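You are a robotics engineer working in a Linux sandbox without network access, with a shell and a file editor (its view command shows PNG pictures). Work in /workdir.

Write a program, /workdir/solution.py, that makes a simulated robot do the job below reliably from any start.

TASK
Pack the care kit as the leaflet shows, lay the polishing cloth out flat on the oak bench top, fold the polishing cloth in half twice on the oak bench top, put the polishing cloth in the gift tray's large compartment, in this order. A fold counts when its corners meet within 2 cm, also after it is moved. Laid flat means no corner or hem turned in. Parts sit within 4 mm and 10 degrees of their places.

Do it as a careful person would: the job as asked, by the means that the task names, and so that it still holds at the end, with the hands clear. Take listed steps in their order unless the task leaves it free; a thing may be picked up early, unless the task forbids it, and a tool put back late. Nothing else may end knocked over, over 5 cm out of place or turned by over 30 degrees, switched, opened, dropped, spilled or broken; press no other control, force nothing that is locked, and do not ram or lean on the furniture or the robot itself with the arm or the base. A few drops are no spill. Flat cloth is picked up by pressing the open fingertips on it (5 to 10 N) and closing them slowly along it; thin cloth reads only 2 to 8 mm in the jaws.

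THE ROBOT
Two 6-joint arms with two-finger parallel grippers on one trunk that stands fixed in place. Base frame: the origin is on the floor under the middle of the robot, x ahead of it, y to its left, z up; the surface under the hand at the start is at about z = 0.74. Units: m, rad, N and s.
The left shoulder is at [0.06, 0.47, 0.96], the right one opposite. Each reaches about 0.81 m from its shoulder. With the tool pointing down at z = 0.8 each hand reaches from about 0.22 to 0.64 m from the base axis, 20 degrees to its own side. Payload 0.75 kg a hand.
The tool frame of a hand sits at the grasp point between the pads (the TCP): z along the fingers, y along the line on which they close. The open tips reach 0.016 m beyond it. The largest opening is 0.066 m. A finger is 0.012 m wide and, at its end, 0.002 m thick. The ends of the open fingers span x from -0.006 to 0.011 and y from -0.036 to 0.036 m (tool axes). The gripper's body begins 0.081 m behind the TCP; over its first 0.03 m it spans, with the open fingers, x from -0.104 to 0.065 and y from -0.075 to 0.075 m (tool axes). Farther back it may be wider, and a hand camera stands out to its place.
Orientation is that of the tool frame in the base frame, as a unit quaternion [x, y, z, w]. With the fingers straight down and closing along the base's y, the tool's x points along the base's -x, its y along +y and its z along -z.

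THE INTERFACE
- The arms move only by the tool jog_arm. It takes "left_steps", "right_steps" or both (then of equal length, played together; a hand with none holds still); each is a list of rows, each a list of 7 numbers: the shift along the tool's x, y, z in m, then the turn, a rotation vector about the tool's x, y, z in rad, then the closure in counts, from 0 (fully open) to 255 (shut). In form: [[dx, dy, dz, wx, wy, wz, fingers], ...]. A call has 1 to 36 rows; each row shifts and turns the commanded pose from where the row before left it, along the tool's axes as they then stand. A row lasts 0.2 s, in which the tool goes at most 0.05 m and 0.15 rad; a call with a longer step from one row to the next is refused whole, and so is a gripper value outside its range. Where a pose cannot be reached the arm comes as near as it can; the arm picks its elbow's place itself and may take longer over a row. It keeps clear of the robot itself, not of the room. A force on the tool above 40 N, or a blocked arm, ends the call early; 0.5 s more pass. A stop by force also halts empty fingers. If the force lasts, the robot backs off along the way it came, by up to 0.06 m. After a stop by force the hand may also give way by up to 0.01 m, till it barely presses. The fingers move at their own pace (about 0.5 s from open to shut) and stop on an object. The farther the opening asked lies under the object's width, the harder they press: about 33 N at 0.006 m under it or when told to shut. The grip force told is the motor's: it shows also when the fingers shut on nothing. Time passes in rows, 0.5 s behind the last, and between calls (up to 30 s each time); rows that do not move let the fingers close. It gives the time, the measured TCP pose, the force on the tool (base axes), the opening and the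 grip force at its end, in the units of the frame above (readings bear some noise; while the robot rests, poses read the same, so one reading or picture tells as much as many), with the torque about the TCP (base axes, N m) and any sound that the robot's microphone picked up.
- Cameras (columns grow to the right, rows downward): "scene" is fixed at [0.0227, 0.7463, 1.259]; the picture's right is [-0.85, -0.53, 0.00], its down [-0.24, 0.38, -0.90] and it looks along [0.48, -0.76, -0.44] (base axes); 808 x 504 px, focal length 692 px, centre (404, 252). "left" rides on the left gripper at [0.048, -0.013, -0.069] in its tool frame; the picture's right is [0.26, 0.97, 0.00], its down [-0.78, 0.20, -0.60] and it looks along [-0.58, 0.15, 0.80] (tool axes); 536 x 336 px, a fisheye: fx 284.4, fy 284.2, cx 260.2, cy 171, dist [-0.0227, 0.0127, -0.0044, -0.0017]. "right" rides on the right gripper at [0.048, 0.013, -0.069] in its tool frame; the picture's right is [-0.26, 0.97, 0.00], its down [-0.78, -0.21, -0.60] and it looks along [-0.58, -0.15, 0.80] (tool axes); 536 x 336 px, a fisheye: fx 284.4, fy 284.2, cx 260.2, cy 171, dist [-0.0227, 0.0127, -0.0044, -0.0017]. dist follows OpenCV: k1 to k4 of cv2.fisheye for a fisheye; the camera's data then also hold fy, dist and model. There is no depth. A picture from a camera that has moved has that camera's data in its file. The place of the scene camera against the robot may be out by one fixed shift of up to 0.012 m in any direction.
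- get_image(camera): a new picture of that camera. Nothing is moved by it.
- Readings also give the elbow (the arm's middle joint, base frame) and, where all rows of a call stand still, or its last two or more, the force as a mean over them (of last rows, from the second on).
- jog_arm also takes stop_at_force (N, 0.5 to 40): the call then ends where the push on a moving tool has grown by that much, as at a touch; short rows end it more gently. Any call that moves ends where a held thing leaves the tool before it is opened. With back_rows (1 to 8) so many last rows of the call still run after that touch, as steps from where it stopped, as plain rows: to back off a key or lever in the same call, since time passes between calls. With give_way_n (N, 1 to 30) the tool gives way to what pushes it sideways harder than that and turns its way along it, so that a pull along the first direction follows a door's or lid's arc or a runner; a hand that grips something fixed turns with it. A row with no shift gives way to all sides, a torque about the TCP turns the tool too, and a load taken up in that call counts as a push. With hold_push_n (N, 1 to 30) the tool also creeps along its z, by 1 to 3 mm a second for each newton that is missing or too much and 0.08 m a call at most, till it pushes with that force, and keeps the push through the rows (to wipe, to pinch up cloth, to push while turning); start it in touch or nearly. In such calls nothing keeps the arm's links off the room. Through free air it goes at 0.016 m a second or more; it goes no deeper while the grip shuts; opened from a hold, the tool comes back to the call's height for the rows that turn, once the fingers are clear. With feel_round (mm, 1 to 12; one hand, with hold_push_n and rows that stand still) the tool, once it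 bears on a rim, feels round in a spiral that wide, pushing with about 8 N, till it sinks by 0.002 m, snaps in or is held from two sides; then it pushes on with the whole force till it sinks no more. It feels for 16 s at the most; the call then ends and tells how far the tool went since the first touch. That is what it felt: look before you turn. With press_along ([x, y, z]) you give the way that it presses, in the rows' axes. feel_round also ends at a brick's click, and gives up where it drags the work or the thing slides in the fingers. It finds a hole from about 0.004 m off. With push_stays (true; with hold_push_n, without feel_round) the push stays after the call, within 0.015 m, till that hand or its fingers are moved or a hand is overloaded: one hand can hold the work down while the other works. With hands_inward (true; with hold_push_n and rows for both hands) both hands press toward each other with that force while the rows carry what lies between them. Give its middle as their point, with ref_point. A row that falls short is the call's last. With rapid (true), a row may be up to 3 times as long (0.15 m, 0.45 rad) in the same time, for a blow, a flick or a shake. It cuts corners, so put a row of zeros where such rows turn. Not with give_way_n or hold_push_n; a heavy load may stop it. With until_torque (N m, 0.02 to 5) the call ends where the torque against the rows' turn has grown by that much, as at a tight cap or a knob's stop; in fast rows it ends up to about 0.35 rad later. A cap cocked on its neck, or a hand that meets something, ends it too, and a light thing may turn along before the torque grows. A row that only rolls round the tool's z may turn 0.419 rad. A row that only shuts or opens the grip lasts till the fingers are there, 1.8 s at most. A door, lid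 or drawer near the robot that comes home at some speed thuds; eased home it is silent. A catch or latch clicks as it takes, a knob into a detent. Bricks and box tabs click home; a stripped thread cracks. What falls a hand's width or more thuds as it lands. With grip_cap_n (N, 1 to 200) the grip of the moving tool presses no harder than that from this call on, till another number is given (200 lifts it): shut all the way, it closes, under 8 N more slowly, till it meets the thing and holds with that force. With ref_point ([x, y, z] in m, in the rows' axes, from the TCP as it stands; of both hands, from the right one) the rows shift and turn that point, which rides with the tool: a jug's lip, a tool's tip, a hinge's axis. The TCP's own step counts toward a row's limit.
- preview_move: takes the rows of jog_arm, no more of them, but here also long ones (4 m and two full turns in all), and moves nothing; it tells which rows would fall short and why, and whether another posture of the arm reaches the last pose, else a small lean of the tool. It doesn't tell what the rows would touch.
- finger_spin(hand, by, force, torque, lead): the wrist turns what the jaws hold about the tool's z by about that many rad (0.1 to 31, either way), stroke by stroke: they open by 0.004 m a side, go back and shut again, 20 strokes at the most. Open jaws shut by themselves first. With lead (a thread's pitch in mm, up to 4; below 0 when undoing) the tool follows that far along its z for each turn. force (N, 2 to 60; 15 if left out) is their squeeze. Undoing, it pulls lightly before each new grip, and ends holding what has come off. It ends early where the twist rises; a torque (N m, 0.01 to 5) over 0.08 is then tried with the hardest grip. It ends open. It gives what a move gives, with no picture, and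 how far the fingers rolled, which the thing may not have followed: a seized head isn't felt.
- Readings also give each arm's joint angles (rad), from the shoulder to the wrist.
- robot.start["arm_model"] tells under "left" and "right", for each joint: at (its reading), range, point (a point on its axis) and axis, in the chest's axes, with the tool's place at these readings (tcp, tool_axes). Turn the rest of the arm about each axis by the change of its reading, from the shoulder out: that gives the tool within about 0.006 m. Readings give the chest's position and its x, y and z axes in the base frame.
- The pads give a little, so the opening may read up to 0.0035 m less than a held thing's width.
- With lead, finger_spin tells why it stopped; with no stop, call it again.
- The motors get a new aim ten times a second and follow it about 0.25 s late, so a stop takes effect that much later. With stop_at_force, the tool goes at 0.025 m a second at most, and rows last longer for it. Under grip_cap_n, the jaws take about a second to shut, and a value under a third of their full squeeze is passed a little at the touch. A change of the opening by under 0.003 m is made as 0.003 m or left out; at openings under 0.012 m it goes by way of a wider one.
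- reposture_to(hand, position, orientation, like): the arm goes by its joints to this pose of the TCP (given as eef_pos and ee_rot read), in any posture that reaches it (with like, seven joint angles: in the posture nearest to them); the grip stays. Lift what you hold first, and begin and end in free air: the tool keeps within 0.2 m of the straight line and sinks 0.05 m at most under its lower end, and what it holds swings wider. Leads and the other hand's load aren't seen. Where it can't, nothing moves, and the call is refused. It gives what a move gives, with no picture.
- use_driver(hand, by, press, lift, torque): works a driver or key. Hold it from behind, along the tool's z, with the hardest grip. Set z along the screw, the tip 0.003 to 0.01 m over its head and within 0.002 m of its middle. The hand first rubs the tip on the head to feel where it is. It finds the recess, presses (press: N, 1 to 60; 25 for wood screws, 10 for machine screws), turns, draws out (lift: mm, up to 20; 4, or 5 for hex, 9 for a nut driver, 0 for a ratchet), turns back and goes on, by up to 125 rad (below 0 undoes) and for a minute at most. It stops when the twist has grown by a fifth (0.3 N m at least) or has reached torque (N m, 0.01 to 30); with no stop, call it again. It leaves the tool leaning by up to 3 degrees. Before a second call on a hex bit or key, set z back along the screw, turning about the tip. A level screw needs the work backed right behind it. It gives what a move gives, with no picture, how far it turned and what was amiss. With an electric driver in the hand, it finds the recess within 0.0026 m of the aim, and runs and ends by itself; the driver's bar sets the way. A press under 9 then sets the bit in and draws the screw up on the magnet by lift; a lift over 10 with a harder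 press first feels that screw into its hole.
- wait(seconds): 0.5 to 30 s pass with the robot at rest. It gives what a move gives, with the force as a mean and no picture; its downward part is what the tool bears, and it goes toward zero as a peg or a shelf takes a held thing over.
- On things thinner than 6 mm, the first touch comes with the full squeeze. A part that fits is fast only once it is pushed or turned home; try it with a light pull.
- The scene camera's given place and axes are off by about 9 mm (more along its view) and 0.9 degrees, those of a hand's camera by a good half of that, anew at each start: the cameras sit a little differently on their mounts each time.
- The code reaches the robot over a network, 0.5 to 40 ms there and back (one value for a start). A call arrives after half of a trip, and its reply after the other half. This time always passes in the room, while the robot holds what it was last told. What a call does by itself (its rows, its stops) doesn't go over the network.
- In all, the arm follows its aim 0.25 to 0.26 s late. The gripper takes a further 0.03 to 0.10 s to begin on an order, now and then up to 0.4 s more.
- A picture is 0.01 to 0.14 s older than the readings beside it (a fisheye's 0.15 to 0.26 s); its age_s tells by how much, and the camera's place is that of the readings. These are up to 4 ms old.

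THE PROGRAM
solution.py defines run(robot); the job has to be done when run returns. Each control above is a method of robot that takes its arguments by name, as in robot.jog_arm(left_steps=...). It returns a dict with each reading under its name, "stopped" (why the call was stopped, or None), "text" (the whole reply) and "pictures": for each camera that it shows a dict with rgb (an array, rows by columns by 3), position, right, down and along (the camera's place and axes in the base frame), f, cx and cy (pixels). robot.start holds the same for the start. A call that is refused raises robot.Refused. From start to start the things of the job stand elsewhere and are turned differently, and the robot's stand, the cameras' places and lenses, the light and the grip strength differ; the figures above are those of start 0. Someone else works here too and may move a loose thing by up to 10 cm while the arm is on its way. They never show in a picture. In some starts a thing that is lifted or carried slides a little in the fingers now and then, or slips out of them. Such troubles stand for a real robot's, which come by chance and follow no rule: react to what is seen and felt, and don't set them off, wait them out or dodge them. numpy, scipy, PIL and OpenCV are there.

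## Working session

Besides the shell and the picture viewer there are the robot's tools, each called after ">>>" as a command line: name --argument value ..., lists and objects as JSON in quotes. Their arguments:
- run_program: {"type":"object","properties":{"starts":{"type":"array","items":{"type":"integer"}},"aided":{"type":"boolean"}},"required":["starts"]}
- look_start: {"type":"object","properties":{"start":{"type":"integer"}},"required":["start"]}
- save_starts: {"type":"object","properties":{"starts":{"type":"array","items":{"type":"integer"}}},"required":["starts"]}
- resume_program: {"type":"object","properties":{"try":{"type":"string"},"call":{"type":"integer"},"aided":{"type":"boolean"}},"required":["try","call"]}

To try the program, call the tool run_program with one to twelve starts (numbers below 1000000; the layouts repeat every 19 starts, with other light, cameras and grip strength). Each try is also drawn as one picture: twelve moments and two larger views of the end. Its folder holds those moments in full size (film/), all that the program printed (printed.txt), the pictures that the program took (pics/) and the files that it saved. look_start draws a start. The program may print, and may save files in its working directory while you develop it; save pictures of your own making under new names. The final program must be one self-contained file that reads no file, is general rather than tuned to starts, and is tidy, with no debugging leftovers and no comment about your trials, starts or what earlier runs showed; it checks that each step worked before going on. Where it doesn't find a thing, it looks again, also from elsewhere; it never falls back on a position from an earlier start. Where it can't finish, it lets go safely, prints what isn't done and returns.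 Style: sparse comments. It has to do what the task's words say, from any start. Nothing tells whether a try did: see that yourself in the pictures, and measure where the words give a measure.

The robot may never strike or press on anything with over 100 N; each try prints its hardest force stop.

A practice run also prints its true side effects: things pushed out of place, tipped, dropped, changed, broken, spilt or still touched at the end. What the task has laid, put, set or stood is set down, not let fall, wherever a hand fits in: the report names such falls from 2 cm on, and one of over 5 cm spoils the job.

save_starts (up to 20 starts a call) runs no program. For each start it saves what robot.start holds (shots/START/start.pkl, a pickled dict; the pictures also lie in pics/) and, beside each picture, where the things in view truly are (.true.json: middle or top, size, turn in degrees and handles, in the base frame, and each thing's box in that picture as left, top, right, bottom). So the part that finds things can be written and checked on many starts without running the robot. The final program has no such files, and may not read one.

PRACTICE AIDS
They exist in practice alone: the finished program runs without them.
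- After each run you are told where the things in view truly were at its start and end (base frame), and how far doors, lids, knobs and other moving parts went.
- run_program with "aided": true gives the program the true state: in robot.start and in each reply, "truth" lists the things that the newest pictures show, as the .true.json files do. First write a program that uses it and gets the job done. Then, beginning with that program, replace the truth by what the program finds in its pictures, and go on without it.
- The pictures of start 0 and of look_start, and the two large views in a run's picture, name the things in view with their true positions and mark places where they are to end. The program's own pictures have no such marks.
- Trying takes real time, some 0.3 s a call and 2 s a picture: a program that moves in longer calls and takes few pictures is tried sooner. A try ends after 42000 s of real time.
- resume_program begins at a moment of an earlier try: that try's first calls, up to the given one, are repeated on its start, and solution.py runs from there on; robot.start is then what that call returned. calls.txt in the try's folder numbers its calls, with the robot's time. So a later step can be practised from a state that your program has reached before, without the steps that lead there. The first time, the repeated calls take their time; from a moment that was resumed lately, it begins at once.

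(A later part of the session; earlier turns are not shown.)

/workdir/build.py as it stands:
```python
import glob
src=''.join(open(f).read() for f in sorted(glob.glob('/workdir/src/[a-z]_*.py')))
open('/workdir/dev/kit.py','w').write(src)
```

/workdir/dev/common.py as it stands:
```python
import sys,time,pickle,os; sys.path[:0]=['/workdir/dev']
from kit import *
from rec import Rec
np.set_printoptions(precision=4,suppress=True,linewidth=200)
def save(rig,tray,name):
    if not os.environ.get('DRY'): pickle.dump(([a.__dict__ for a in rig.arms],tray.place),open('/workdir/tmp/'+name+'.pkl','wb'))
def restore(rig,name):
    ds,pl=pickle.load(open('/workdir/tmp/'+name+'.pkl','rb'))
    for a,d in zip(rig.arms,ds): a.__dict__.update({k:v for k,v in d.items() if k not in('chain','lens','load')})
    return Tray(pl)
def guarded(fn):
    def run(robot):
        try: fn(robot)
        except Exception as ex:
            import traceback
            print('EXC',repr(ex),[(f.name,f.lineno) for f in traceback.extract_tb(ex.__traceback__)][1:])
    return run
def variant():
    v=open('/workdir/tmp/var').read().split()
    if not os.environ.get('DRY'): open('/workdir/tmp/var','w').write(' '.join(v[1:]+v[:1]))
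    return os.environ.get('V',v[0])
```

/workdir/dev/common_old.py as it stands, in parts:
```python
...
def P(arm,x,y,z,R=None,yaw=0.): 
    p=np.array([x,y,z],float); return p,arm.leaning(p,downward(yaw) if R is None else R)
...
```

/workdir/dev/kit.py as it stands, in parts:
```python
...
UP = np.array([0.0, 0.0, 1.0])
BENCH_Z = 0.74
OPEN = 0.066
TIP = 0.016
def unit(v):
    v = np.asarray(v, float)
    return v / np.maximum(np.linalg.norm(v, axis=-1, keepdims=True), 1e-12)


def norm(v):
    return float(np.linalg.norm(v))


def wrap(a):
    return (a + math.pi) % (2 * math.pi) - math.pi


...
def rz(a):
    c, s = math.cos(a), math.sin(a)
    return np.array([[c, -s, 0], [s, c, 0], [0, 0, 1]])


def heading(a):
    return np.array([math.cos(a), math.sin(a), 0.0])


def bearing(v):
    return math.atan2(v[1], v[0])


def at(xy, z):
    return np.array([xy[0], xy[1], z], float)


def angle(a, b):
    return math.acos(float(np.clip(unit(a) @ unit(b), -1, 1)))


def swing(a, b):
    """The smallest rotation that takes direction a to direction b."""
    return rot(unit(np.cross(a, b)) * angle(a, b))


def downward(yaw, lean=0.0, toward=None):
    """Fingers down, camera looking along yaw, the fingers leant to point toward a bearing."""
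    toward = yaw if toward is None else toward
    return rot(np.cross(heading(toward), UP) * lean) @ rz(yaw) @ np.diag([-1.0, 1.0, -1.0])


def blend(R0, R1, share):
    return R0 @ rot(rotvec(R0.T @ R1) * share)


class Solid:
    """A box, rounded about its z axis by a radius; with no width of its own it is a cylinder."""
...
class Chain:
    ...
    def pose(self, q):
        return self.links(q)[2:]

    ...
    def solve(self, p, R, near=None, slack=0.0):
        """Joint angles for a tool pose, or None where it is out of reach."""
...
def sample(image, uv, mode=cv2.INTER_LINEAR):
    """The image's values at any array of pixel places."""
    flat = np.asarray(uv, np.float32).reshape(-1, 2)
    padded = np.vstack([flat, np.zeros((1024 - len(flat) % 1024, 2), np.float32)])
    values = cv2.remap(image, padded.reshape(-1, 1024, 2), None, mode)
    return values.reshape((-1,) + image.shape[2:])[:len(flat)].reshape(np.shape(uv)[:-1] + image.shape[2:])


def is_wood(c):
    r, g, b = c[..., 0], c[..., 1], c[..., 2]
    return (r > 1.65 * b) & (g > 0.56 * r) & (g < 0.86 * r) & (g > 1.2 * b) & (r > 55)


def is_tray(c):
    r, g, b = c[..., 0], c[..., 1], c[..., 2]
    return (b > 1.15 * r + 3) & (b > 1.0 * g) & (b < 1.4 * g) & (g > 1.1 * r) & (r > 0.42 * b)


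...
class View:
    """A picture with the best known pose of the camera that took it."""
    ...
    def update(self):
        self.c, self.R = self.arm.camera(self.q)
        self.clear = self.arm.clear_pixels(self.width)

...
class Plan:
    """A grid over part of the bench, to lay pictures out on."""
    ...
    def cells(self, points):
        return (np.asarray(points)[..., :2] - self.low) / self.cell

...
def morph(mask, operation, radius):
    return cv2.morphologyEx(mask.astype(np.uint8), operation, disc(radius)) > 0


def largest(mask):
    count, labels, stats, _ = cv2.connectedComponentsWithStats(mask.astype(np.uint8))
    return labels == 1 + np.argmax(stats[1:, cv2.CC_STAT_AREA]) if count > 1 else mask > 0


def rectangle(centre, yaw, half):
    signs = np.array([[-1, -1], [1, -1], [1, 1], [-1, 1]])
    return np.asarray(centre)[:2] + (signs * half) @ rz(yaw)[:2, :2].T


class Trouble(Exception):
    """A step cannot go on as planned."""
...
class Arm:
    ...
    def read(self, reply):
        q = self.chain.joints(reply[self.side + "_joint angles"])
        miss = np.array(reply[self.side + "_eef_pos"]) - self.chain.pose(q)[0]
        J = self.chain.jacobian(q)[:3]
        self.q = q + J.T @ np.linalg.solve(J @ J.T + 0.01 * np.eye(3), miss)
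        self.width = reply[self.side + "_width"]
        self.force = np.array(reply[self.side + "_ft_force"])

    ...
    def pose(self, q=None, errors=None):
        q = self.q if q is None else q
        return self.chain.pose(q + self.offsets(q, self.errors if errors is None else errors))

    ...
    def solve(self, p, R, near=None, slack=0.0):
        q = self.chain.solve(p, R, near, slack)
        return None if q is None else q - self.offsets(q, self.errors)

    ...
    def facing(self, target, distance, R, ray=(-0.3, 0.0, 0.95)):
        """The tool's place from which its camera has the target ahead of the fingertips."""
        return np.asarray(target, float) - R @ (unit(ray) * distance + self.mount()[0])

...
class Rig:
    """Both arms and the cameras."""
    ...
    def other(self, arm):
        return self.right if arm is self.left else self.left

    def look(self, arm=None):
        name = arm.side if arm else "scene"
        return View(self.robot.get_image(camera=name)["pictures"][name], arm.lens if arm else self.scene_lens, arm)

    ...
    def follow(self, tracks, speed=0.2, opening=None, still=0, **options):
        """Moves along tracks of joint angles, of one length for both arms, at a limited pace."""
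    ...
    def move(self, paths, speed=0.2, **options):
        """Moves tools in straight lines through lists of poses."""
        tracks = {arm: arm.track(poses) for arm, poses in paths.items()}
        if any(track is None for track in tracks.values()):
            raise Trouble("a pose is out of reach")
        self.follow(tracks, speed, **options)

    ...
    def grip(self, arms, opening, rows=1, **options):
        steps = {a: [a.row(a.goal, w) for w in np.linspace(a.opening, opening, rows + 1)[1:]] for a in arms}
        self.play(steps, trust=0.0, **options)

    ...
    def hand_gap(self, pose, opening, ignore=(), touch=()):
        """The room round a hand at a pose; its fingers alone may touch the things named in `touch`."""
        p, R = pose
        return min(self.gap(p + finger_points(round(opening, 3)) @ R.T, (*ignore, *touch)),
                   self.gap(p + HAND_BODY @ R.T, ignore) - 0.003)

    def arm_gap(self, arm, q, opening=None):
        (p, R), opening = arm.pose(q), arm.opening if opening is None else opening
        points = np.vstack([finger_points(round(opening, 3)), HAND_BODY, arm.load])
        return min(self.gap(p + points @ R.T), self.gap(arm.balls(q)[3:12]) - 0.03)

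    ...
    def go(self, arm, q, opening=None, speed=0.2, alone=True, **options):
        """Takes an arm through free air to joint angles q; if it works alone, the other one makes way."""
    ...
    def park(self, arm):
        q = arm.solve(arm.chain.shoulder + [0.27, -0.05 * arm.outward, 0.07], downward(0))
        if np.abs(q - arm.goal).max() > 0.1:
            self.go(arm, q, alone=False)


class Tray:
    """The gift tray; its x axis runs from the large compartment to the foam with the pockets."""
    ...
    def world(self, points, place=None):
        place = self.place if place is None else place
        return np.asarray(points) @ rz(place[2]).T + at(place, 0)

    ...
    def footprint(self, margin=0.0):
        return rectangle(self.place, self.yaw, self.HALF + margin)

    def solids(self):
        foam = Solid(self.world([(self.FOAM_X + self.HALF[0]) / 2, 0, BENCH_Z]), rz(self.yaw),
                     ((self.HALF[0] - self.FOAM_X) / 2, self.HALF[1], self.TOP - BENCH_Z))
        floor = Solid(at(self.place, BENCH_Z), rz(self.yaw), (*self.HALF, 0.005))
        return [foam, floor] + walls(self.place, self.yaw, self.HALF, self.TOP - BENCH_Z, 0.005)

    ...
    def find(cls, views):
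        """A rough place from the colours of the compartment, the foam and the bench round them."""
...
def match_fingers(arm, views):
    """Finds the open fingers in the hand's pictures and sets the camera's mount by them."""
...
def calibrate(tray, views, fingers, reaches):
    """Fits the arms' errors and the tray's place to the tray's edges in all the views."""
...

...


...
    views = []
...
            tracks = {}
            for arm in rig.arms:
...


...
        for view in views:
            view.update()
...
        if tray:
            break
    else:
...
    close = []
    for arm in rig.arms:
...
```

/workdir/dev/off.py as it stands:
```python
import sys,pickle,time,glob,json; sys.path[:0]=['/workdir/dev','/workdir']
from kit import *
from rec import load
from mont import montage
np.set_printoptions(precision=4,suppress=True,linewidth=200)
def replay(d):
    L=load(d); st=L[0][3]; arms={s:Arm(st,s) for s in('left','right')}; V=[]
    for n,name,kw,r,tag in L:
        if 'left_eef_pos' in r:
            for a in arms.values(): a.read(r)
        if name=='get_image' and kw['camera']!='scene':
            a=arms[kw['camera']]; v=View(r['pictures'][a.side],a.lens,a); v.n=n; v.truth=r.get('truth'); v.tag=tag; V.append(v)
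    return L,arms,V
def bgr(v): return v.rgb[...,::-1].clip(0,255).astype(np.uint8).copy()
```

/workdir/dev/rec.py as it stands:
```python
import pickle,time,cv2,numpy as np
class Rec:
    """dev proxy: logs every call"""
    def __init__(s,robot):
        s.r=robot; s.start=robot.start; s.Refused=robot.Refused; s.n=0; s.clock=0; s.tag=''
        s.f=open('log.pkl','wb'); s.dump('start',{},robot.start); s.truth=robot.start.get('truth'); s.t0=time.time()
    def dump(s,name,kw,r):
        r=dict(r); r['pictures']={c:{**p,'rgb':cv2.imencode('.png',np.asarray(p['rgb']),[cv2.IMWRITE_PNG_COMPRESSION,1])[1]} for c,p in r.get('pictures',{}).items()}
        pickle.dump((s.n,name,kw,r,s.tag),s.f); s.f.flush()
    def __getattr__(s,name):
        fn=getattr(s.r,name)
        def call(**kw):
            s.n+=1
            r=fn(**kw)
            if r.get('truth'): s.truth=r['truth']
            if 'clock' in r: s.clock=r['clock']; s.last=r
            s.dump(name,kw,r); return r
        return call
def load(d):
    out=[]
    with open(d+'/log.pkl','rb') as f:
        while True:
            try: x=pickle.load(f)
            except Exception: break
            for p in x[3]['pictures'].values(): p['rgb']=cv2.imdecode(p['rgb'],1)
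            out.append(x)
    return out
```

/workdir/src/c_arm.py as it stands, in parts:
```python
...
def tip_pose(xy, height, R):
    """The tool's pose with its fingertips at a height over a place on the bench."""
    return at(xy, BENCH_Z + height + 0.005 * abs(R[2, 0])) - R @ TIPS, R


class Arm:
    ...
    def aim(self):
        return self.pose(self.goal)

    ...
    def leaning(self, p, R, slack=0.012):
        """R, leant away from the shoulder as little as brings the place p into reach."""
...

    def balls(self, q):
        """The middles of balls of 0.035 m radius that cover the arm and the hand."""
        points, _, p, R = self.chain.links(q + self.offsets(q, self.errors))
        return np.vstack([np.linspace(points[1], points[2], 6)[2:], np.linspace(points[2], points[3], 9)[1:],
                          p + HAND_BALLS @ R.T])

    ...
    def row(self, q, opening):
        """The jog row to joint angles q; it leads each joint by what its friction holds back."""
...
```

View /workdir/tmp/m.png

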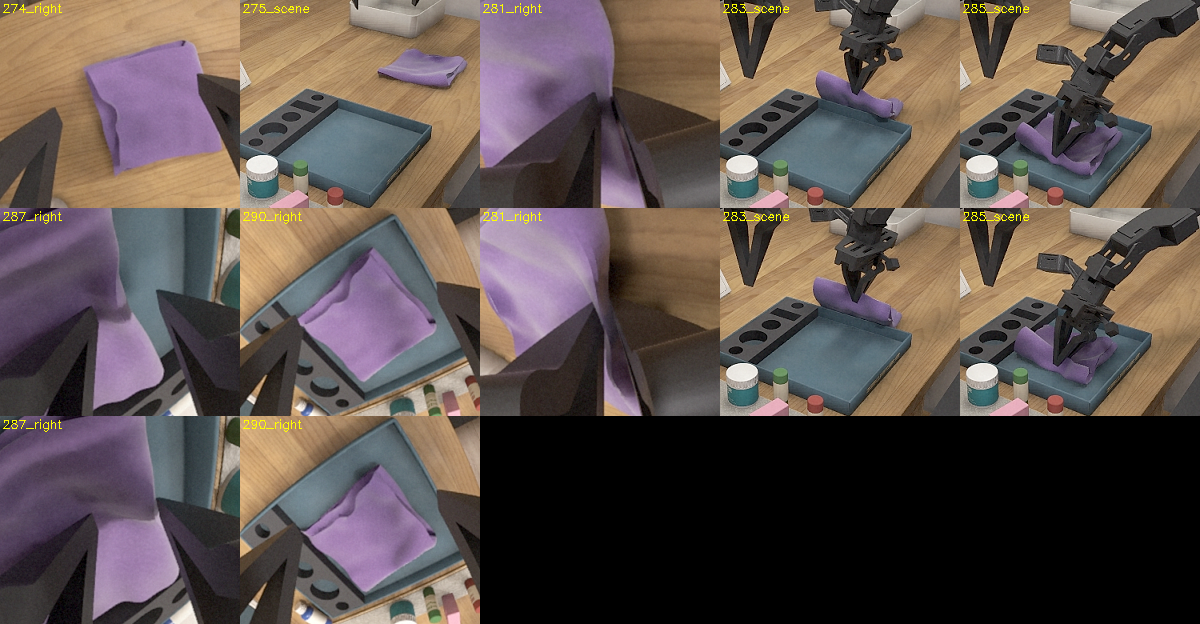

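```bash
cd /workdir
cat > src/f_survey.py <<'E'


def is_cloth(c):
    r, g, b = c[..., 0], c[..., 1], c[..., 2]
    return (b > 1.16 * g + 2) & (r > 1.08 * g) & (b > 0.97 * r) & (b < 1.7 * r)


def is_pale(c):
    return (c.min(-1) > 70) & (c.min(-1) > 0.68 * c.max(-1)) & (c[..., 0] > 0.97 * c[..., 2])


def viewpoint(rig, arm, target, distance, toward, slant, yaw=None, ray=(-0.35, 0.0, 0.94)):
    """Joint angles from which the hand's camera looks at a target, slanted toward a bearing, or nearly so."""
    options = []
    for relax in (0, 0.15, 0.3, 0.45, 0.6, 0.9):
        sight = heading(toward) * math.sin(slant) - UP * math.cos(slant)
        sight = sight + relax * unit(at(target - arm.chain.shoulder, 0))
        for turn in np.arange(-3, 3.1, 0.25):
            R = swing(downward(turn) @ ray, sight) @ downward(turn)
            q = arm.solve(arm.facing(target, distance, R, ray), R, None, 0.005)
            if q is not None and abs(q[3]) < 1.4:
                options.append((8 * relax + (np.abs(q - arm.goal).max() if yaw is None else 2 * abs(wrap(turn - yaw))), q))
    return next((q for _, q in sorted(options, key=lambda o: o[0]) if rig.arm_gap(arm, q, OPEN) > 0.025), None)


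def sweep(rig, ahead):
    """Pictures of the whole bench from high up."""
    views = []
    for aside, leans in ((0.2, (-0.12, 0.25, 0.6)), (0.46, (0.6, 0.25, -0.12))):
        for lean in leans:
            tracks = {}
            for arm in rig.arms:
                R = downward(0, lean)
                tracks[arm] = [arm.solve(np.array([ahead, aside * arm.outward, 1.27]) + arm.chain.hand * R[:, 2], R)]
            rig.follow(tracks, opening=OPEN, still=1)
            views += [rig.look(arm) for arm in rig.arms]
    return views


def survey(rig):
    """Finds the tray and calibrates the arms on it; gives the tray and all the pictures taken."""
    views, tray = [], None
    for ahead in (0.32, 0.38):
        views += sweep(rig, ahead)
        fingers = {arm: match_fingers(arm, [v for v in views if v.arm is arm]) for arm in rig.arms}
        for view in views:
            view.update()
        tray = Tray.find(views)
        if tray:
            break
    else:
        raise Trouble("the gift tray was not found")
    rig.room["unseen"] = [Solid(at(tray.place, BENCH_Z), np.eye(3), (1, 1, 0.09))]
    close = []
    for arm in rig.arms:
        s = arm.outward
        for distance, toward, slant, yaw in ((0.36, 0, 0.35, 0), (0.25, 0, 0.5, -0.3), (0.26, -1.2, 0.6, -1.2),
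                                             (0.33, -1.2, 0.2, -1.7), (0.26, 0.5, 0.45, 0.6)):
            rig.go(arm, viewpoint(rig, arm, at(tray.place, Tray.TOP), distance, toward * s, slant, yaw * s), still=1)
            close.append(rig.look(arm))
        rig.park(arm)
    calibrate(tray, close, fingers, (25, 12))
    fits = calibrate(tray, close + views, fingers, (6, 3))
    if np.median(fits[:len(close)]) < 0.6:
        raise Trouble("the gift tray's edges were not found")
    del rig.room["unseen"]
    rig.room["tray"] = tray.solids()
    return tray, close + views
E
python3 - <<'E'
s=open('dev/common.py').read()
i=s.index('def viewpoint'); j=s.index('def save(')
s=s[:i]+s[j:]
i=s.index('TIPV='); j=s.index('def guarded')
k=s.index('def P(')
s=s[:i]+s[j:k]+'''def variant():
    v=open('/workdir/tmp/var').read().split()
    if not os.environ.get('DRY'): open('/workdir/tmp/var','w').write(' '.join(v[1:]+v[:1]))
    return os.environ.get('V',v[0])
'''
import shutil; shutil.copy('dev/common.py','dev/common_old.py')
open('dev/common.py','w').write(s)
E
python3 build.py
cat > solution.py <<'E'
import sys; sys.path[:0]=['/workdir/dev']
from common import *
@guarded
def run(robot):
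    rig=Rig(Rec(robot)); tray,views=survey(rig)
    rig.room['x']=[Solid(at(tray.place, BENCH_Z), np.eye(3), (1, 1, 0.07)),Solid((.9,.1,.8),np.eye(3),(.2,.4,.2))]
    T={}
    from rec import load
    for x in load('.'):
        for t in x[3].get('truth') or []: T[t['name']]=t
    L=rig.left
    for n in Tray.POCKETS:
        rig.robot.tag=n
        for tw,sl in((0,.55),(-1.4,.55),(-.5,.05)):
            q=viewpoint(rig,L,np.array(T[n]['centre']),.2,tw,sl)
            if q is not None: rig.go(L,q,still=1); rig.look(L)
    rig.look()
E
cat > dev/t2.py <<'E'
from off import *
import gc
class R:
    Refused=KeyError
    start=pickle.load(open('/workdir/shots/0/start.pkl','rb'))
rig=Rig(R); 
def play(rows,**k):
    for a in rows: a.q=a.goal.copy(); print(a.side,len(rows[a]),a.pose()[0].round(2),a.q.round(2))
rig.play=play; rig.look=lambda a:View(R.start['pictures'][a.side],a.lens,a)
import kit
kit.Tray.find=lambda v:Tray((.43,.085,0)); kit.calibrate=lambda *a:[1]*30
t=time.time(); survey(rig); print(time.time()-t); sweep(rig,.38)
E
python3 dev/t2.py | grep -v right
```

```text
left 7 [0.3  0.2  1.07] [-0.8   0.05  1.47 -0.09  1.7  -0.81]
left 7 [0.37 0.2  1.08] [-0.8   0.05  1.47  0.18  1.44 -0.81]
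left 6 [0.43 0.2  1.11] [-0.8   0.05  1.47  0.45  1.21 -0.88]
left 10 [0.43 0.46 1.11] [-0.04 -0.33  1.87  0.03  0.99 -0.05]
left 6 [0.37 0.46 1.08] [-0.04 -0.33  1.87  0.01  1.34 -0.04]
left 7 [0.3  0.46 1.07] [-0.04 -0.33  1.87 -0.    1.71 -0.04]
left 13 [0.36 0.11 1.03] [-0.88  0.41  1.09 -0.    1.65 -0.88]
left 6 [0.38 0.1  0.93] [-0.93  0.48  1.35  0.18  1.29 -0.77]
left 14 [0.42 0.16 0.93] [-0.66  0.32  1.62 -0.13  0.99  0.64]
left 10 [0.43 0.1  1.01] [-0.86  0.67  0.74  0.21  1.78  0.89]
left 22 [0.37 0.08 0.93] [-0.93  0.53  1.22  0.09  1.38 -1.45]
left 12 [0.33 0.42 1.03] [-0.18 -0.27  1.96  0.    1.45 -0.18]
0.595574140548706
left 9 [0.36 0.2  1.07] [-0.7   0.21  1.27 -0.08  1.76 -0.71]
left 7 [0.43 0.2  1.08] [-0.7   0.21  1.27  0.16  1.47 -0.7 ]
left 6 [0.49 0.2  1.11] [-0.7   0.21  1.27  0.4   1.21 -0.76]
left 10 [0.49 0.46 1.11] [-0.03 -0.13  1.68  0.02  0.99 -0.04]
left 6 [0.43 0.46 1.08] [-0.03 -0.13  1.68  0.01  1.34 -0.03]
left 7 [0.36 0.46 1.07] [-0.03 -0.13  1.68 -0.    1.71 -0.03]
```

```bash
cd /workdir && cp solution.py dev/collect.py && cat > src/k_outline.py <<'E'


class Corner:
    """A point of the cloth's outline that may be one of its own corners."""

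    def __init__(self, outline, index):
        def along(a, b):
            return outline.points[(index + np.arange(a, b, np.sign(b))) % len(outline.points)]
        self.index, self.place = index, outline.points[index]
        legs = [unit(along(12 * s, 22 * s).mean(0) - along(2 * s, 9 * s).mean(0)) for s in (1, -1)]
        self.inward, self.angle = unit(along(8, 18).mean(0) + along(-8, -18).mean(0) - 2 * self.place), angle(*legs)
        self.blur = max(sample(outline.blur, outline.PLAN.cells(along(3 * s, 25 * s))).mean() for s in (1, -1))
        self.score = math.exp(-(max(0.0, abs(self.angle - 1.45) - 0.2) / 0.4) ** 2 - (max(0.0, self.blur - 0.004) / 0.008) ** 2)


class Outline:
    """The cloth as seen from above. Where the views disagree on its edge (`blur`), it is off the bench."""
    SIDE = 0.28
    PLAN = Plan((0.1, -0.8), (1.0, 0.8), 0.002)

    def __init__(self, views, z=BENCH_Z + 0.002):
        self.z = z
        cloth, ground, seen = np.any([self.classify(view) for view in views], 0)
        self.blur = cv2.distanceTransform(morph(cloth, cv2.MORPH_CLOSE, 2).astype(np.uint8), cv2.DIST_L2, 3) * self.PLAN.cell
        self.trace(cloth & ~ground)
        self.hidden = self.PLAN.xy[morph(self.mask, cv2.MORPH_DILATE, 2) & ~seen]

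    def classify(self, view):
        colours, seen = self.PLAN.lay(view, self.z)
        seen &= np.linalg.norm(self.PLAN.xy - view.c[:2], axis=-1) < 1.6 * (view.c[2] - self.z)
        return seen & is_cloth(colours), seen & (is_wood(colours) | is_tray(colours)), seen

    def trace(self, mask):
        mask = largest(morph(morph(mask, cv2.MORPH_CLOSE, 2), cv2.MORPH_OPEN, 1))
        self.mask = ndimage.binary_fill_holes(mask)
        self.share, self.corners = self.mask.sum() * (self.PLAN.cell / self.SIDE) ** 2, []
        if self.share < 0.04:
            return
        self.centre = at(self.PLAN.xy[self.mask].mean(0), 0)
        ring = cv2.findContours(self.mask.astype(np.uint8), cv2.RETR_EXTERNAL, cv2.CHAIN_APPROX_NONE)[0][0][:, 0]
        ring = ndimage.gaussian_filter1d(self.PLAN.places(ring), 0.8, axis=0, mode="wrap")
        run = np.r_[0, np.cumsum(np.linalg.norm(np.diff(ring, axis=0), axis=1))]
        marks = np.arange(0, run[-1], self.PLAN.cell)
        self.points = np.column_stack([np.interp(marks, run, ring[:, 0]), np.interp(marks, run, ring[:, 1]), 0 * marks])
        before, after = unit(self.points - np.roll(self.points, 12, 0)), unit(np.roll(self.points, -12, 0) - self.points)
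        bend = np.arctan2(np.cross(before, after)[:, 2], (before * after).sum(1))
        bend *= np.sign(bend.sum())
        peaks = (bend > 0.65) & (bend == ndimage.maximum_filter1d(bend, 25, mode="wrap"))
        self.corners = [Corner(self, i) for i in np.flatnonzero(peaks)]

    def refresh(self, view):
        """Takes a close picture's word for what it shows; tells whether the cloth is still where it was."""
        cloth, ground, _ = self.classify(view)
        changed = (cloth & ~self.mask) | (ground & self.mask)
        self.trace(cloth | (self.mask & ~ground))
        return self.share >= 0.04 and not morph(changed, cv2.MORPH_OPEN, 9).any()

    def corner_near(self, place, within=0.03):
        return min((c for c in self.corners if norm(c.place - at(place, 0)) < within),
                   key=lambda c: norm(c.place - at(place, 0)), default=None)

    def extreme(self, direction):
        return self.points[np.argmax(self.points @ direction)]

    def hem(self, place, outward):
        """Where the cloth ends on the line through a place."""
        line = at(place, 0) + np.arange(-0.08, 0.08, 0.001)[:, None] * outward
        inside = sample(self.mask.astype(np.float32), self.PLAN.cells(line)) > 0.5
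        if not inside.any():
            raise Trouble("the cloth's hem is not where it was")
        return line[inside][-1]

    def bulge(self, a, b):
        """How far the outline strays from the straight line between two corners."""
        across, (i, j) = np.cross(UP, unit(b.place - a.place)), sorted((a.index, b.index))
        off = np.abs((self.points - a.place) @ across)
        return min(off[i:j].max(), np.r_[off[j:], off[:i]].max())

    def shortfall(self):
        """How far the cloth falls short of a full square at worst, and toward which side."""
        middle, _, degrees = cv2.minAreaRect((self.points[:, :2] * 1000).astype(np.float32))
        corners = rectangle(np.array(middle) / 1000, math.radians(degrees), self.SIDE / 2)
        rim = np.linspace(corners, np.roll(corners, 1, 0), 12, endpoint=False).reshape(-1, 2)
        outside = cv2.distanceTransform((~self.mask).astype(np.uint8), cv2.DIST_L2, 5) * self.PLAN.cell
        misses = sample(outside, self.PLAN.cells(rim))
        return misses.max(), unit(at(rim[np.argmax(misses)], 0) - self.centre)

    def flat(self):
        square = sum(c.angle < 1.95 for c in self.corners) == len(self.corners) == 4
        return square and self.share > 0.93 and self.shortfall()[0] < 0.02

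    def slide(self, views, outward, depth, farthest):
        """Finds how the cloth's end toward `outward` has slid inward; gives the map from old places to new."""
        end = self.points @ outward > self.extreme(outward) @ outward - depth
        normal = np.cross(UP, unit(np.roll(self.points, -3, 0) - np.roll(self.points, 3, 0)))[end][::2]
        points = self.points[end][::2]
        normal *= np.sign(((points - self.centre) * normal).sum())
        cloth, ground, _ = np.any([self.classify(view) for view in views], 0)
        field = cv2.GaussianBlur(np.where(ground, -1, cloth).astype(np.float32), (0, 0), 2)
        middle, across = points.mean(0), np.cross(UP, outward)
        shifts = np.array([b * across - a * outward for a in np.arange(-0.01, farthest, 0.002)
                           for b in np.arange(-0.024, 0.025, 0.002)])
        best = (-np.inf,)
        for turn in np.arange(-0.16, 0.161, 0.01):
            inner, outer = (sample(field, self.PLAN.cells((points + s * normal - middle) @ rz(turn).T + middle + shifts[:, None]))
                            for s in (-0.003, 0.005))
            score = (np.minimum(inner, -outer).clip(0) + inner.clip(None, 0)).sum(1)
            best = max(best, (score.max(), turn, np.argmax(score)))
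        if best[0] < 6:
            raise Trouble("the cloth's far hem is out of sight")
        return lambda p: rz(best[1]) @ (p - middle) + middle + shifts[best[2]]
E
cat > src/l_folder.py <<'E'


class Hands:
    """The ways in which the hands take hold of cloth."""

    def __init__(self, rig):
        self.rig = rig

    def stances(self, arm, places, yaws, opening, give=0.0, floor=0.0):
        """Orientations, the best first, with which both fingertips can stand on the bench at the places."""
        options = [(0.5 * k + 1.5 * abs(turn) + abs(lean), yaw + turn, lean) for k, yaw in enumerate(yaws)
                   for turn in np.arange(-give, give + 0.01, 0.2) for lean in np.arange(-0.6, 0.71, 0.1)]
        for _, yaw, lean in sorted(options):
            R = downward(yaw, lean)
            poses = [tip_pose(place, floor + height, R) for place in places for height in (0.0, 0.03, 0.065)]
            joints = [arm.solve(*pose, None, 0.008) for pose in poses]
            if all(q is not None and q[4] > 0.12 for q in joints) and all(
                    self.rig.hand_gap(pose, opening, touch=("bench",)) > 0.007 for pose in poses):
                yield yaw, R

    def stance(self, *args, **options):
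        for found in self.stances(*args, **options):
            return found
        raise Trouble("the hand has no room at the cloth")

    def hover(self, arm, place, R, opening=OPEN, floor=0.0, alone=True):
        self.rig.go(arm, arm.solve(*tip_pose(place, floor + 0.065, R)), opening, alone=alone, still=1)

    def touch(self, arm, place, R, opening, floor=0.0):
        self.rig.move({arm: [tip_pose(place, floor + h, R) for h in (0.05, 0.016)]}, 0.08, opening=opening, trust=1)
        self.rig.move({arm: [tip_pose(place, floor + 0.003, R)]}, 0.04, trust=0)

    def press(self, arm, steps, force):
        """Runs steps of pose and opening while the fingertips bear on the bench."""
        rows = [arm.row(q, opening) for pose, opening in steps for q in [arm.solve(*pose, arm.goal)] if q is not None]
        try:
            self.rig.play({arm: rows}, trust=0, hold_push_n=force, press_along=(-arm.aim()[1][2]).tolist())
        except Stopped:
            return
        arm.goal = arm.q.copy()
        p, R = arm.chain.pose(arm.q + arm.lead)
        arm.command = p - 0.003 * UP, R

    def pinch(self, arm):
        widths = [arm.opening] * 2 + list(np.linspace(arm.opening, 0, 8)) + [0, 0]
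        self.press(arm, [(arm.aim(), width) for width in widths], 5)
        return self.holds(arm)

    @staticmethod
    def holds(arm):
        return 0.0009 < arm.width < 0.025

    def let_go(self, *arms, opening=0.04, rise=0.07):
        self.rig.grip(arms, opening, 3)
        self.lift(*arms, rise=rise)

    def lift(self, *arms, rise=0.07):
        poses = {arm: (arm.aim()[0] + rise * UP, arm.aim()[1]) for arm in arms}
        self.rig.move({arm: [(p, arm.leaning(p, R, 0.004))] for arm, (p, R) in poses.items()}, 0.12)

    @staticmethod
    def over(arm, place, height, R):
        return tip_pose(place, height, arm.leaning(at(place, BENCH_Z + TIP + height), R))

    def drag(self, arm, start, end):
        """Slides the cloth with the fingertips pressed on it."""
        yaw = bearing(start - arm.chain.shoulder)
        _, R = self.stance(arm, [start, end], [yaw, yaw + math.pi / 2, yaw - math.pi / 2], 0.012, 0.4)
        self.hover(arm, start, R, 0.012)
        self.touch(arm, start, R, 0.012)
        places = [start] + list(np.linspace(start, end, int(norm(end - start) / 0.012) + 3)) + [end]
        self.press(arm, [(tip_pose(place, 0.003, R), 0.012) for place in places], 2)
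        self.lift(arm)


class Folder(Hands):
    """Spreads and folds the cloth between the tray and the basket, and lays it in the tray."""
    AHEAD = heading(0)

    def __init__(self, rig, tray, bench, side):
        super().__init__(rig)
        self.tray, self.side, self.out = tray, side, heading(side * math.pi / 2)
        self.main = rig.left if side > 0 else rig.right
        self.helper = rig.other(self.main)
        self.origin = bench.front * self.AHEAD + (tray.footprint() @ self.out[:2]).max() * self.out
        self.last_seen, self.held_corners = self.spot(0.17, 0.2), []

    def spot(self, ahead, aside):
        """A place, measured from where the tray's side meets the bench's front edge."""
        return self.origin + ahead * self.AHEAD + aside * self.out

    def area(self):
        return np.array([self.spot(*corner)[:2] for corner in ((0, 0), (0.37, 0), (0.37, 0.6), (0, 0.6))])

    def view(self, place, distance, toward=0.0, slant=0.1):
        arm, ray = self.main, unit([-0.42, 0.05 * self.side, 0.9])
        yaw = -0.4 * self.side + 0.4 * toward
        self.rig.go(arm, viewpoint(self.rig, arm, at(place, BENCH_Z), distance, toward, slant, yaw, ray), OPEN, still=1)
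        return self.rig.look(arm)

    def see(self, distance=0.4, z=BENCH_Z + 0.002):
        self.rig.park(self.helper)
        views = [self.view(self.last_seen, distance, *way) for way in ((1.3, 0.45), (0, -0.1), (-1.3, 0.45))]
        outline = Outline(views, z)
        if outline.share < 0.04:
            outline = Outline(sweep(self.rig, 0.32), z)
            if outline.share < 0.04:
                raise Trouble("the cloth is nowhere to be seen")
            views = [self.view(outline.centre, distance)]
            outline = Outline(views, z)
        for _ in range(3):
            if len(outline.hidden) > 10:
                views.append(self.view(outline.hidden[len(outline.hidden) // 2], distance))
                outline = Outline(views, z)
        self.last_seen = outline.centre
        return outline

    def take_corner(self, arm, outline, corner, alone=True):
        """Pinches a corner from its two sides; gives the hand's yaw and how that lies to the corner."""
        for depth in (0.024, 0.029, 0.034):
            yaws = [bearing(corner.inward), bearing(-corner.inward)]
            yaw, R = self.stance(arm, [corner.place + depth * corner.inward], yaws, 0.062, 0.4)
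            self.hover(arm, corner.place + depth * corner.inward, R, 0.062, alone=alone)
            if not outline.refresh(self.rig.look(arm)):
                raise Trouble("the cloth has moved")
            corner = outline.corner_near(corner.place) or corner
            self.touch(arm, corner.place + depth * corner.inward, R, 0.062)
            if self.pinch(arm):
                return yaw, wrap(yaw - bearing(corner.inward))
            self.let_go(arm, opening=0.02)
        raise Trouble("the cloth's corner cannot be pinched")

    def take_from_basket(self, basket):
        arm = self.main
        places = [basket.place + reach * heading(basket.yaw + (k + 0.5) * math.pi / 2)
                  for reach in (0.05, 0.04, 0.03, 0.015) for k in range(4)]
        for place in places:
            toward = bearing(place - basket.place)
            found = next(self.stances(arm, [place], [toward, toward + math.pi], 0.045, 0.8, 0.005), None)
            if found:
                self.hover(arm, place, found[1], 0.045, 0.03)
                self.touch(arm, place, found[1], 0.045, 0.007)
                if self.pinch(arm):
                    return self.trail(found[0], wrap(found[0] - toward - math.pi))
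                self.let_go(arm, opening=0.02, rise=0.09)
        raise Trouble("the cloth cannot be taken from the basket")

    def trail(self, yaw, skew):
        """Lets the cloth hang from one hand and draws it out along the bench."""
        arm, start, end = self.main, self.spot(0.28, 0.5), self.spot(0.06, 0.08)
        here, R = arm.tips(), downward(bearing(start - end) + skew)
        if arm.solve(*tip_pose(end, 0.01, R), None, 0.03) is None or abs(wrap(bearing(start - end) + skew)) > 2.4:
            R = downward(bearing(start - end))
        self.rig.move({arm: [self.over(arm, here, 0.2, arm.aim()[1]), self.over(arm, here, 0.44, downward(yaw))]}, 0.18)
        self.rig.follow({arm: [arm.solve(*self.over(arm, start, 0.42, R))]}, 0.15, still=3)
        self.rig.move({arm: [self.over(arm, start + (end - start) * share, height, R)
                             for share, height in ((0.03, 0.33), (0.75, 0.06), (1, 0.035), (1, 0.012))]}, 0.15)
        self.let_go(arm)
        self.last_seen, self.held_corners = end + 0.16 * unit(start - end), []

    def lay(self, grips, width):
        """Lets the cloth hang between both hands and draws it onto the bench toward the robot."""
        a, b = (at(arm.tips(), 0) for arm in (self.helper, self.main))
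        turn, far = wrap(bearing(self.out) - bearing(b - a)), self.spot(0.32, 0.185)
        up, down = {}, {}
        for arm, sign in ((self.helper, -1), (self.main, 1)):
            yaw, skew = grips[arm]
            last = -sign * self.side * math.pi / 4 + skew
            spin = turn + wrap(last - yaw - turn)
            up[arm] = [self.over(arm, arm.tips(), 0.1, arm.aim()[1])]
            for t in np.linspace(0, 1, 6):
                half = sign * (norm(b - a) + t * (width - norm(b - a))) / 2 * heading(bearing(b - a) + t * turn)
                middle = (a + b) / 2 + t * (self.spot(0.15, 0.185) - (a + b) / 2)
                up[arm].append(self.over(arm, middle + half, 0.24 + 0.1 * t, downward(yaw + t * spin)))
            up[arm].append(self.over(arm, far + half, 0.32, downward(last)))
            down[arm] = [self.over(arm, self.spot(ahead, 0.185) + half, height, downward(last)) for ahead, height in
                         ((0.315, 0.255), (0.2, 0.15), (0.07, 0.05), (0.012, 0.04), (0.018, 0.01))]
        self.rig.move(up, 0.15, still=3)
        self.rig.move(down, 0.15)
        self.let_go(*grips)
        self.last_seen = self.spot(0.14, 0.185)
        self.held_corners = [self.spot(0, 0.185 + s * Outline.SIDE / 2) for s in (-1, 1)]

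    def trust(self, corner):
        return max([corner.score] + [0.9 for place in self.held_corners if norm(place - corner.place) < 0.035])

    def best_side(self, outline):
        """The two corners that most look like the ends of one hem, the helping hand's first."""
        def merit(pair):
            length = norm(pair[0].place - pair[1].place)
            return (self.trust(pair[0]) * self.trust(pair[1]) * math.exp(-(max(0.0, abs(length - 0.268) - 0.017) / 0.025) ** 2)
                    * math.exp(-(outline.bulge(*pair) / 0.05) ** 2) * (1 - norm(pair[0].place - self.spot(0.04, 0.06))))
        pair = max(itertools.permutations(outline.corners, 2), key=merit, default=None)
        return pair if pair and merit(pair) > 0.2 else None

    def shift(self, outline, by):
        """Slides the whole cloth, pulling on the line through its middle."""
        start = outline.centre + unit(by) * 0.09
        self.drag(self.main, start, start + by)
        self.last_seen = outline.centre + by
        self.held_corners = [place + by for place in self.held_corners]

    def open_out(self, outline):
        pair = self.best_side(outline)
        if pair is None:
            corner = max(outline.corners, key=lambda c: c.score + 2 * norm(c.place - self.spot(0.06, 0.08)), default=None)
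            corner = corner or Corner(outline, int(np.argmax(np.linalg.norm(outline.points - outline.centre, axis=1))))
            self.trail(*self.take_corner(self.main, outline, corner))
            self.held_corners = [self.spot(0.05, 0.06)]
            return
        first, second = pair
        yaws = [bearing(first.inward), bearing(-first.inward)]
        crossed = unit(second.place - first.place) @ self.out < -0.1
        if crossed or not next(self.stances(self.helper, [first.place + 0.034 * first.inward], yaws, 0.062, 0.4), None):
            self.drag(self.main, first.place + 0.035 * first.inward, self.spot(0.07, 0.08))
            self.last_seen, self.held_corners = self.spot(0.15, 0.2), [self.spot(0.055, 0.055)]
            return
        grips = {self.helper: self.take_corner(self.helper, outline, first)}
        grips[self.main] = self.take_corner(self.main, outline, second, alone=False)
        self.lay(grips, Outline.SIDE - 0.046)

    def spread(self):
        """Works the cloth until it lies flat, squarely in front of both hands."""
        smoothed = 0
        for _ in range(24):
            outline = self.see()
            home = self.spot(0.17, 0.19) - outline.centre
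            try:
                if outline.share > 0.8 and norm(home) > 0.02 and smoothed < 3:
                    smoothed += 1
                    self.shift(outline, home)
                elif outline.flat() and abs(unit(np.subtract(*self.corners(outline)[:2])) @ self.AHEAD) < 0.25:
                    return outline
                elif outline.share > 0.85 and smoothed < 2:
                    smoothed = 2
                    away = -outline.shortfall()[1]
                    self.shift(outline, away * 0.08 - min(0.0, 0.08 * away @ self.out + 0.04) * self.out)
                else:
                    smoothed = 0
                    self.open_out(outline)
            except Trouble:
                self.recover()
        raise Trouble("the cloth does not lie flat")

    def recover(self):
        """Sets down whatever of the cloth the hands hold and raises them."""
        holding = [arm for arm in self.rig.arms if arm.opening == 0 and self.holds(arm)]
        if holding:
            self.rig.move({arm: [self.over(arm, arm.tips() * (1 - t) + t * self.spot(0.07, 0.1 + 0.2 * (arm is self.main)),
                                           (arm.tips()[2] - BENCH_Z) * (1 - t) + 0.015, arm.upright(t))
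                                 for t in (0.3, 0.7, 1.0)] for arm in holding}, 0.12)
        low = [arm for arm in self.rig.arms if arm.tips()[2] < BENCH_Z + 0.06]
        if low:
            self.let_go(*low, opening=0.03)

    def corners(self, outline):
        """The outline's corners: near and far ones, each on the tray's side first."""
        return [outline.extreme(a * self.AHEAD + b * self.out) for a in (-1, 1) for b in (-1, 1)]

    def take_hem(self, arm, outline, place, inward, yaw, alone=True):
        """Pinches a hem with one finger on the cloth and one beside it."""
        for bite in (0.032, 0.037, 0.042):
            opening = bite + 0.012
            _, R = self.stance(arm, [outline.hem(place, -inward) + (bite - opening / 2) * inward], [yaw], opening, 0.2)
            self.hover(arm, outline.hem(place, -inward) + 0.01 * inward, R, 0.055, alone=alone)
            if not outline.refresh(self.rig.look(arm)):
                raise Trouble("the cloth has moved")
            self.touch(arm, outline.hem(place, -inward) + (bite - opening / 2) * inward, R, opening)
            if self.pinch(arm):
                return
            self.let_go(arm, opening=0.02)
        raise Trouble("the cloth's hem cannot be pinched")

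    def first_fold(self, outline):
        """Carries the near corners to the far ones, a hand each."""
        before, (n0, n1, f0, f1) = copy.copy(outline), self.corners(outline)
        ahead = unit(f0 + f1 - n0 - n1)
        aside = np.cross(UP, ahead) * self.side
        sides = {self.helper: (n0, f0, aside), self.main: (n1, f1, -aside)}
        for arm, (near, _, inward) in sides.items():
            edge = outline.hem(near + 0.02 * ahead, -inward)
            self.take_hem(arm, outline, edge + 0.026 * inward, ahead, bearing(inward), alone=arm is self.helper)
        level = {arm: downward(bearing(inward)) for arm, (_, _, inward) in sides.items()}
        self.rig.move({arm: [self.over(arm, arm.tips() + 0.005 * ahead, 0.15, downward(bearing(inward), -0.25))]
                       for arm, (_, _, inward) in sides.items()}, 0.12, still=2)
        moved = before.slide([self.rig.look(arm) for arm in sides], ahead, 0.07, 0.13)
        paths = {}
        for arm, (_, far, inward) in sides.items():
            tips, far = arm.tips(), moved(far)
            held = np.clip(0.338 - (tips[2] - BENCH_Z) - (far - tips) @ ahead, 0.012, 0.04)
            start, end = at(tips, 0), far - held * ahead + 0.026 * inward
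            paths[arm] = [self.over(arm, start + (end - start) * share, height, level[arm])
                          for share, height in ((0.4, 0.11), (0.75, 0.06), (1, 0.018))]
        self.rig.move(paths, 0.1, trust=1)
        self.let_go(*sides)
        self.last_seen = moved((f0 + f1) / 2) - 0.07 * ahead

    def second_fold(self, outline):
        """Carries the strip's end at the tray over to its other end."""
        arm, before, (n0, n1, f0, f1) = self.main, copy.copy(outline), self.corners(outline)
        along = unit(n1 + f1 - n0 - f0)
        ahead = np.cross(along, UP) * self.side
        self.take_hem(arm, outline, f0 - 0.06 * ahead, along, bearing(ahead))
        start, end = at(arm.tips(), 0), before.hem(f1 - 0.06 * ahead, along)

        def path(target, marks):
            return {arm: [self.over(arm, start + (target - start) * share, height,
                                    downward(bearing(ahead), 0.5 * share, bearing(-along))) for share, height in marks]}
        self.rig.move(path(end - 0.04 * along, ((0.08, 0.04), (0.3, 0.095))), 0.1, still=2)
        moved = before.slide([self.rig.look(arm)], along, 0.07, 0.06)
        self.rig.move(path(moved(end) - 0.03 * along, ((0.5, 0.105), (0.7, 0.09), (0.9, 0.05), (1, 0.022))), 0.1, trust=1)
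        self.let_go(arm)
        self.last_seen = moved(end) - 0.07 * along

    def take_spine(self, outline):
        """Slips one finger under the packet's folded side; gives where the packet's middle lies from the hand."""
        arm, (n0, n1, f0, f1) = self.main, self.corners(outline)
        along = unit(n1 + f1 - n0 - f0 + self.side * np.cross(UP, f0 + f1 - n0 - n1))
        ahead = np.cross(along, UP) * self.side
        R = downward(bearing(ahead), 0.6, bearing(along))
        for bite in (0.008, 0.013, 0.018):
            self.hover(arm, outline.hem((n0 + f0) / 2, -along), R, 0.04)
            if not outline.refresh(self.rig.look(arm)):
                raise Trouble("the cloth has moved")
            spine = outline.hem((n0 + f0) / 2, -along)

            def pose(depth, opening, height=0.001):
                return tip_pose(spine + depth * along, height, R)[0] + R[:, 1] * self.side * opening / 2, R
            self.rig.move({arm: [pose(-0.014, 0.04, h) for h in (0.04, 0.014)]}, 0.08, trust=1)
            self.rig.move({arm: [pose(-0.014, 0.04)]}, 0.04, trust=0)
            steps = [(-0.014, 0.04), *np.linspace((-0.014, 0.04), (bite, 0.04), 5),
                     *np.linspace((bite, 0.04), (bite + 0.004, 0), 8)] + [(bite + 0.004, 0)] * 2
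            self.press(arm, [(pose(*step), step[1]) for step in steps], 3)
            if self.holds(arm):
                return ahead
            self.let_go(arm, opening=0.02)
        raise Trouble("the folded cloth cannot be taken")

    def stow(self, outline):
        """Draws the packet over the tray's wall into the large compartment."""
        arm, ahead = self.main, self.take_spine(outline)
        middle = at(self.tray.world([-0.034, 0, 0]), 0)
        inward = max((heading(self.tray.yaw + k * math.pi / 2) for k in range(4)), key=lambda d: -d @ self.out)
        start, first, last = at(arm.tips(), 0), arm.aim()[1], downward(bearing(np.cross(UP, inward) * self.side))
        middle = middle + ((start - outline.centre) @ ahead) * np.cross(UP, inward) * self.side
        marks = ((start + 0.02 * inward, 0.04, 0.2), (middle - 0.14 * inward, 0.065, 0.6), (middle - 0.06 * inward, 0.065, 1),
                 (middle + 0.02 * inward, 0.05, 1), (middle + 0.05 * inward, 0.016, 1))
        self.rig.move({arm: [self.over(arm, place, height, blend(first, last, t)) for place, height, t in marks]}, 0.1, trust=1)
        self.let_go(arm, opening=0.03, rise=0.09)
        self.last_seen = middle
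E
python3 - <<'E'
s=open('src/c_arm.py').read()
s=s.replace('''    def balls(self''','''    def upright(self, share=1.0):
        """The tool's orientation with a share of its lean taken out."""
        R = self.aim()[1]
        return blend(R, swing(R[:, 2], -UP) @ R, share)

    def balls(self''')
open('src/c_arm.py','w').write(s)
E
python3 build.py && python3 -c "
import sys; sys.path[:0]=['dev']; import kit"
```

```text
(no output)
```

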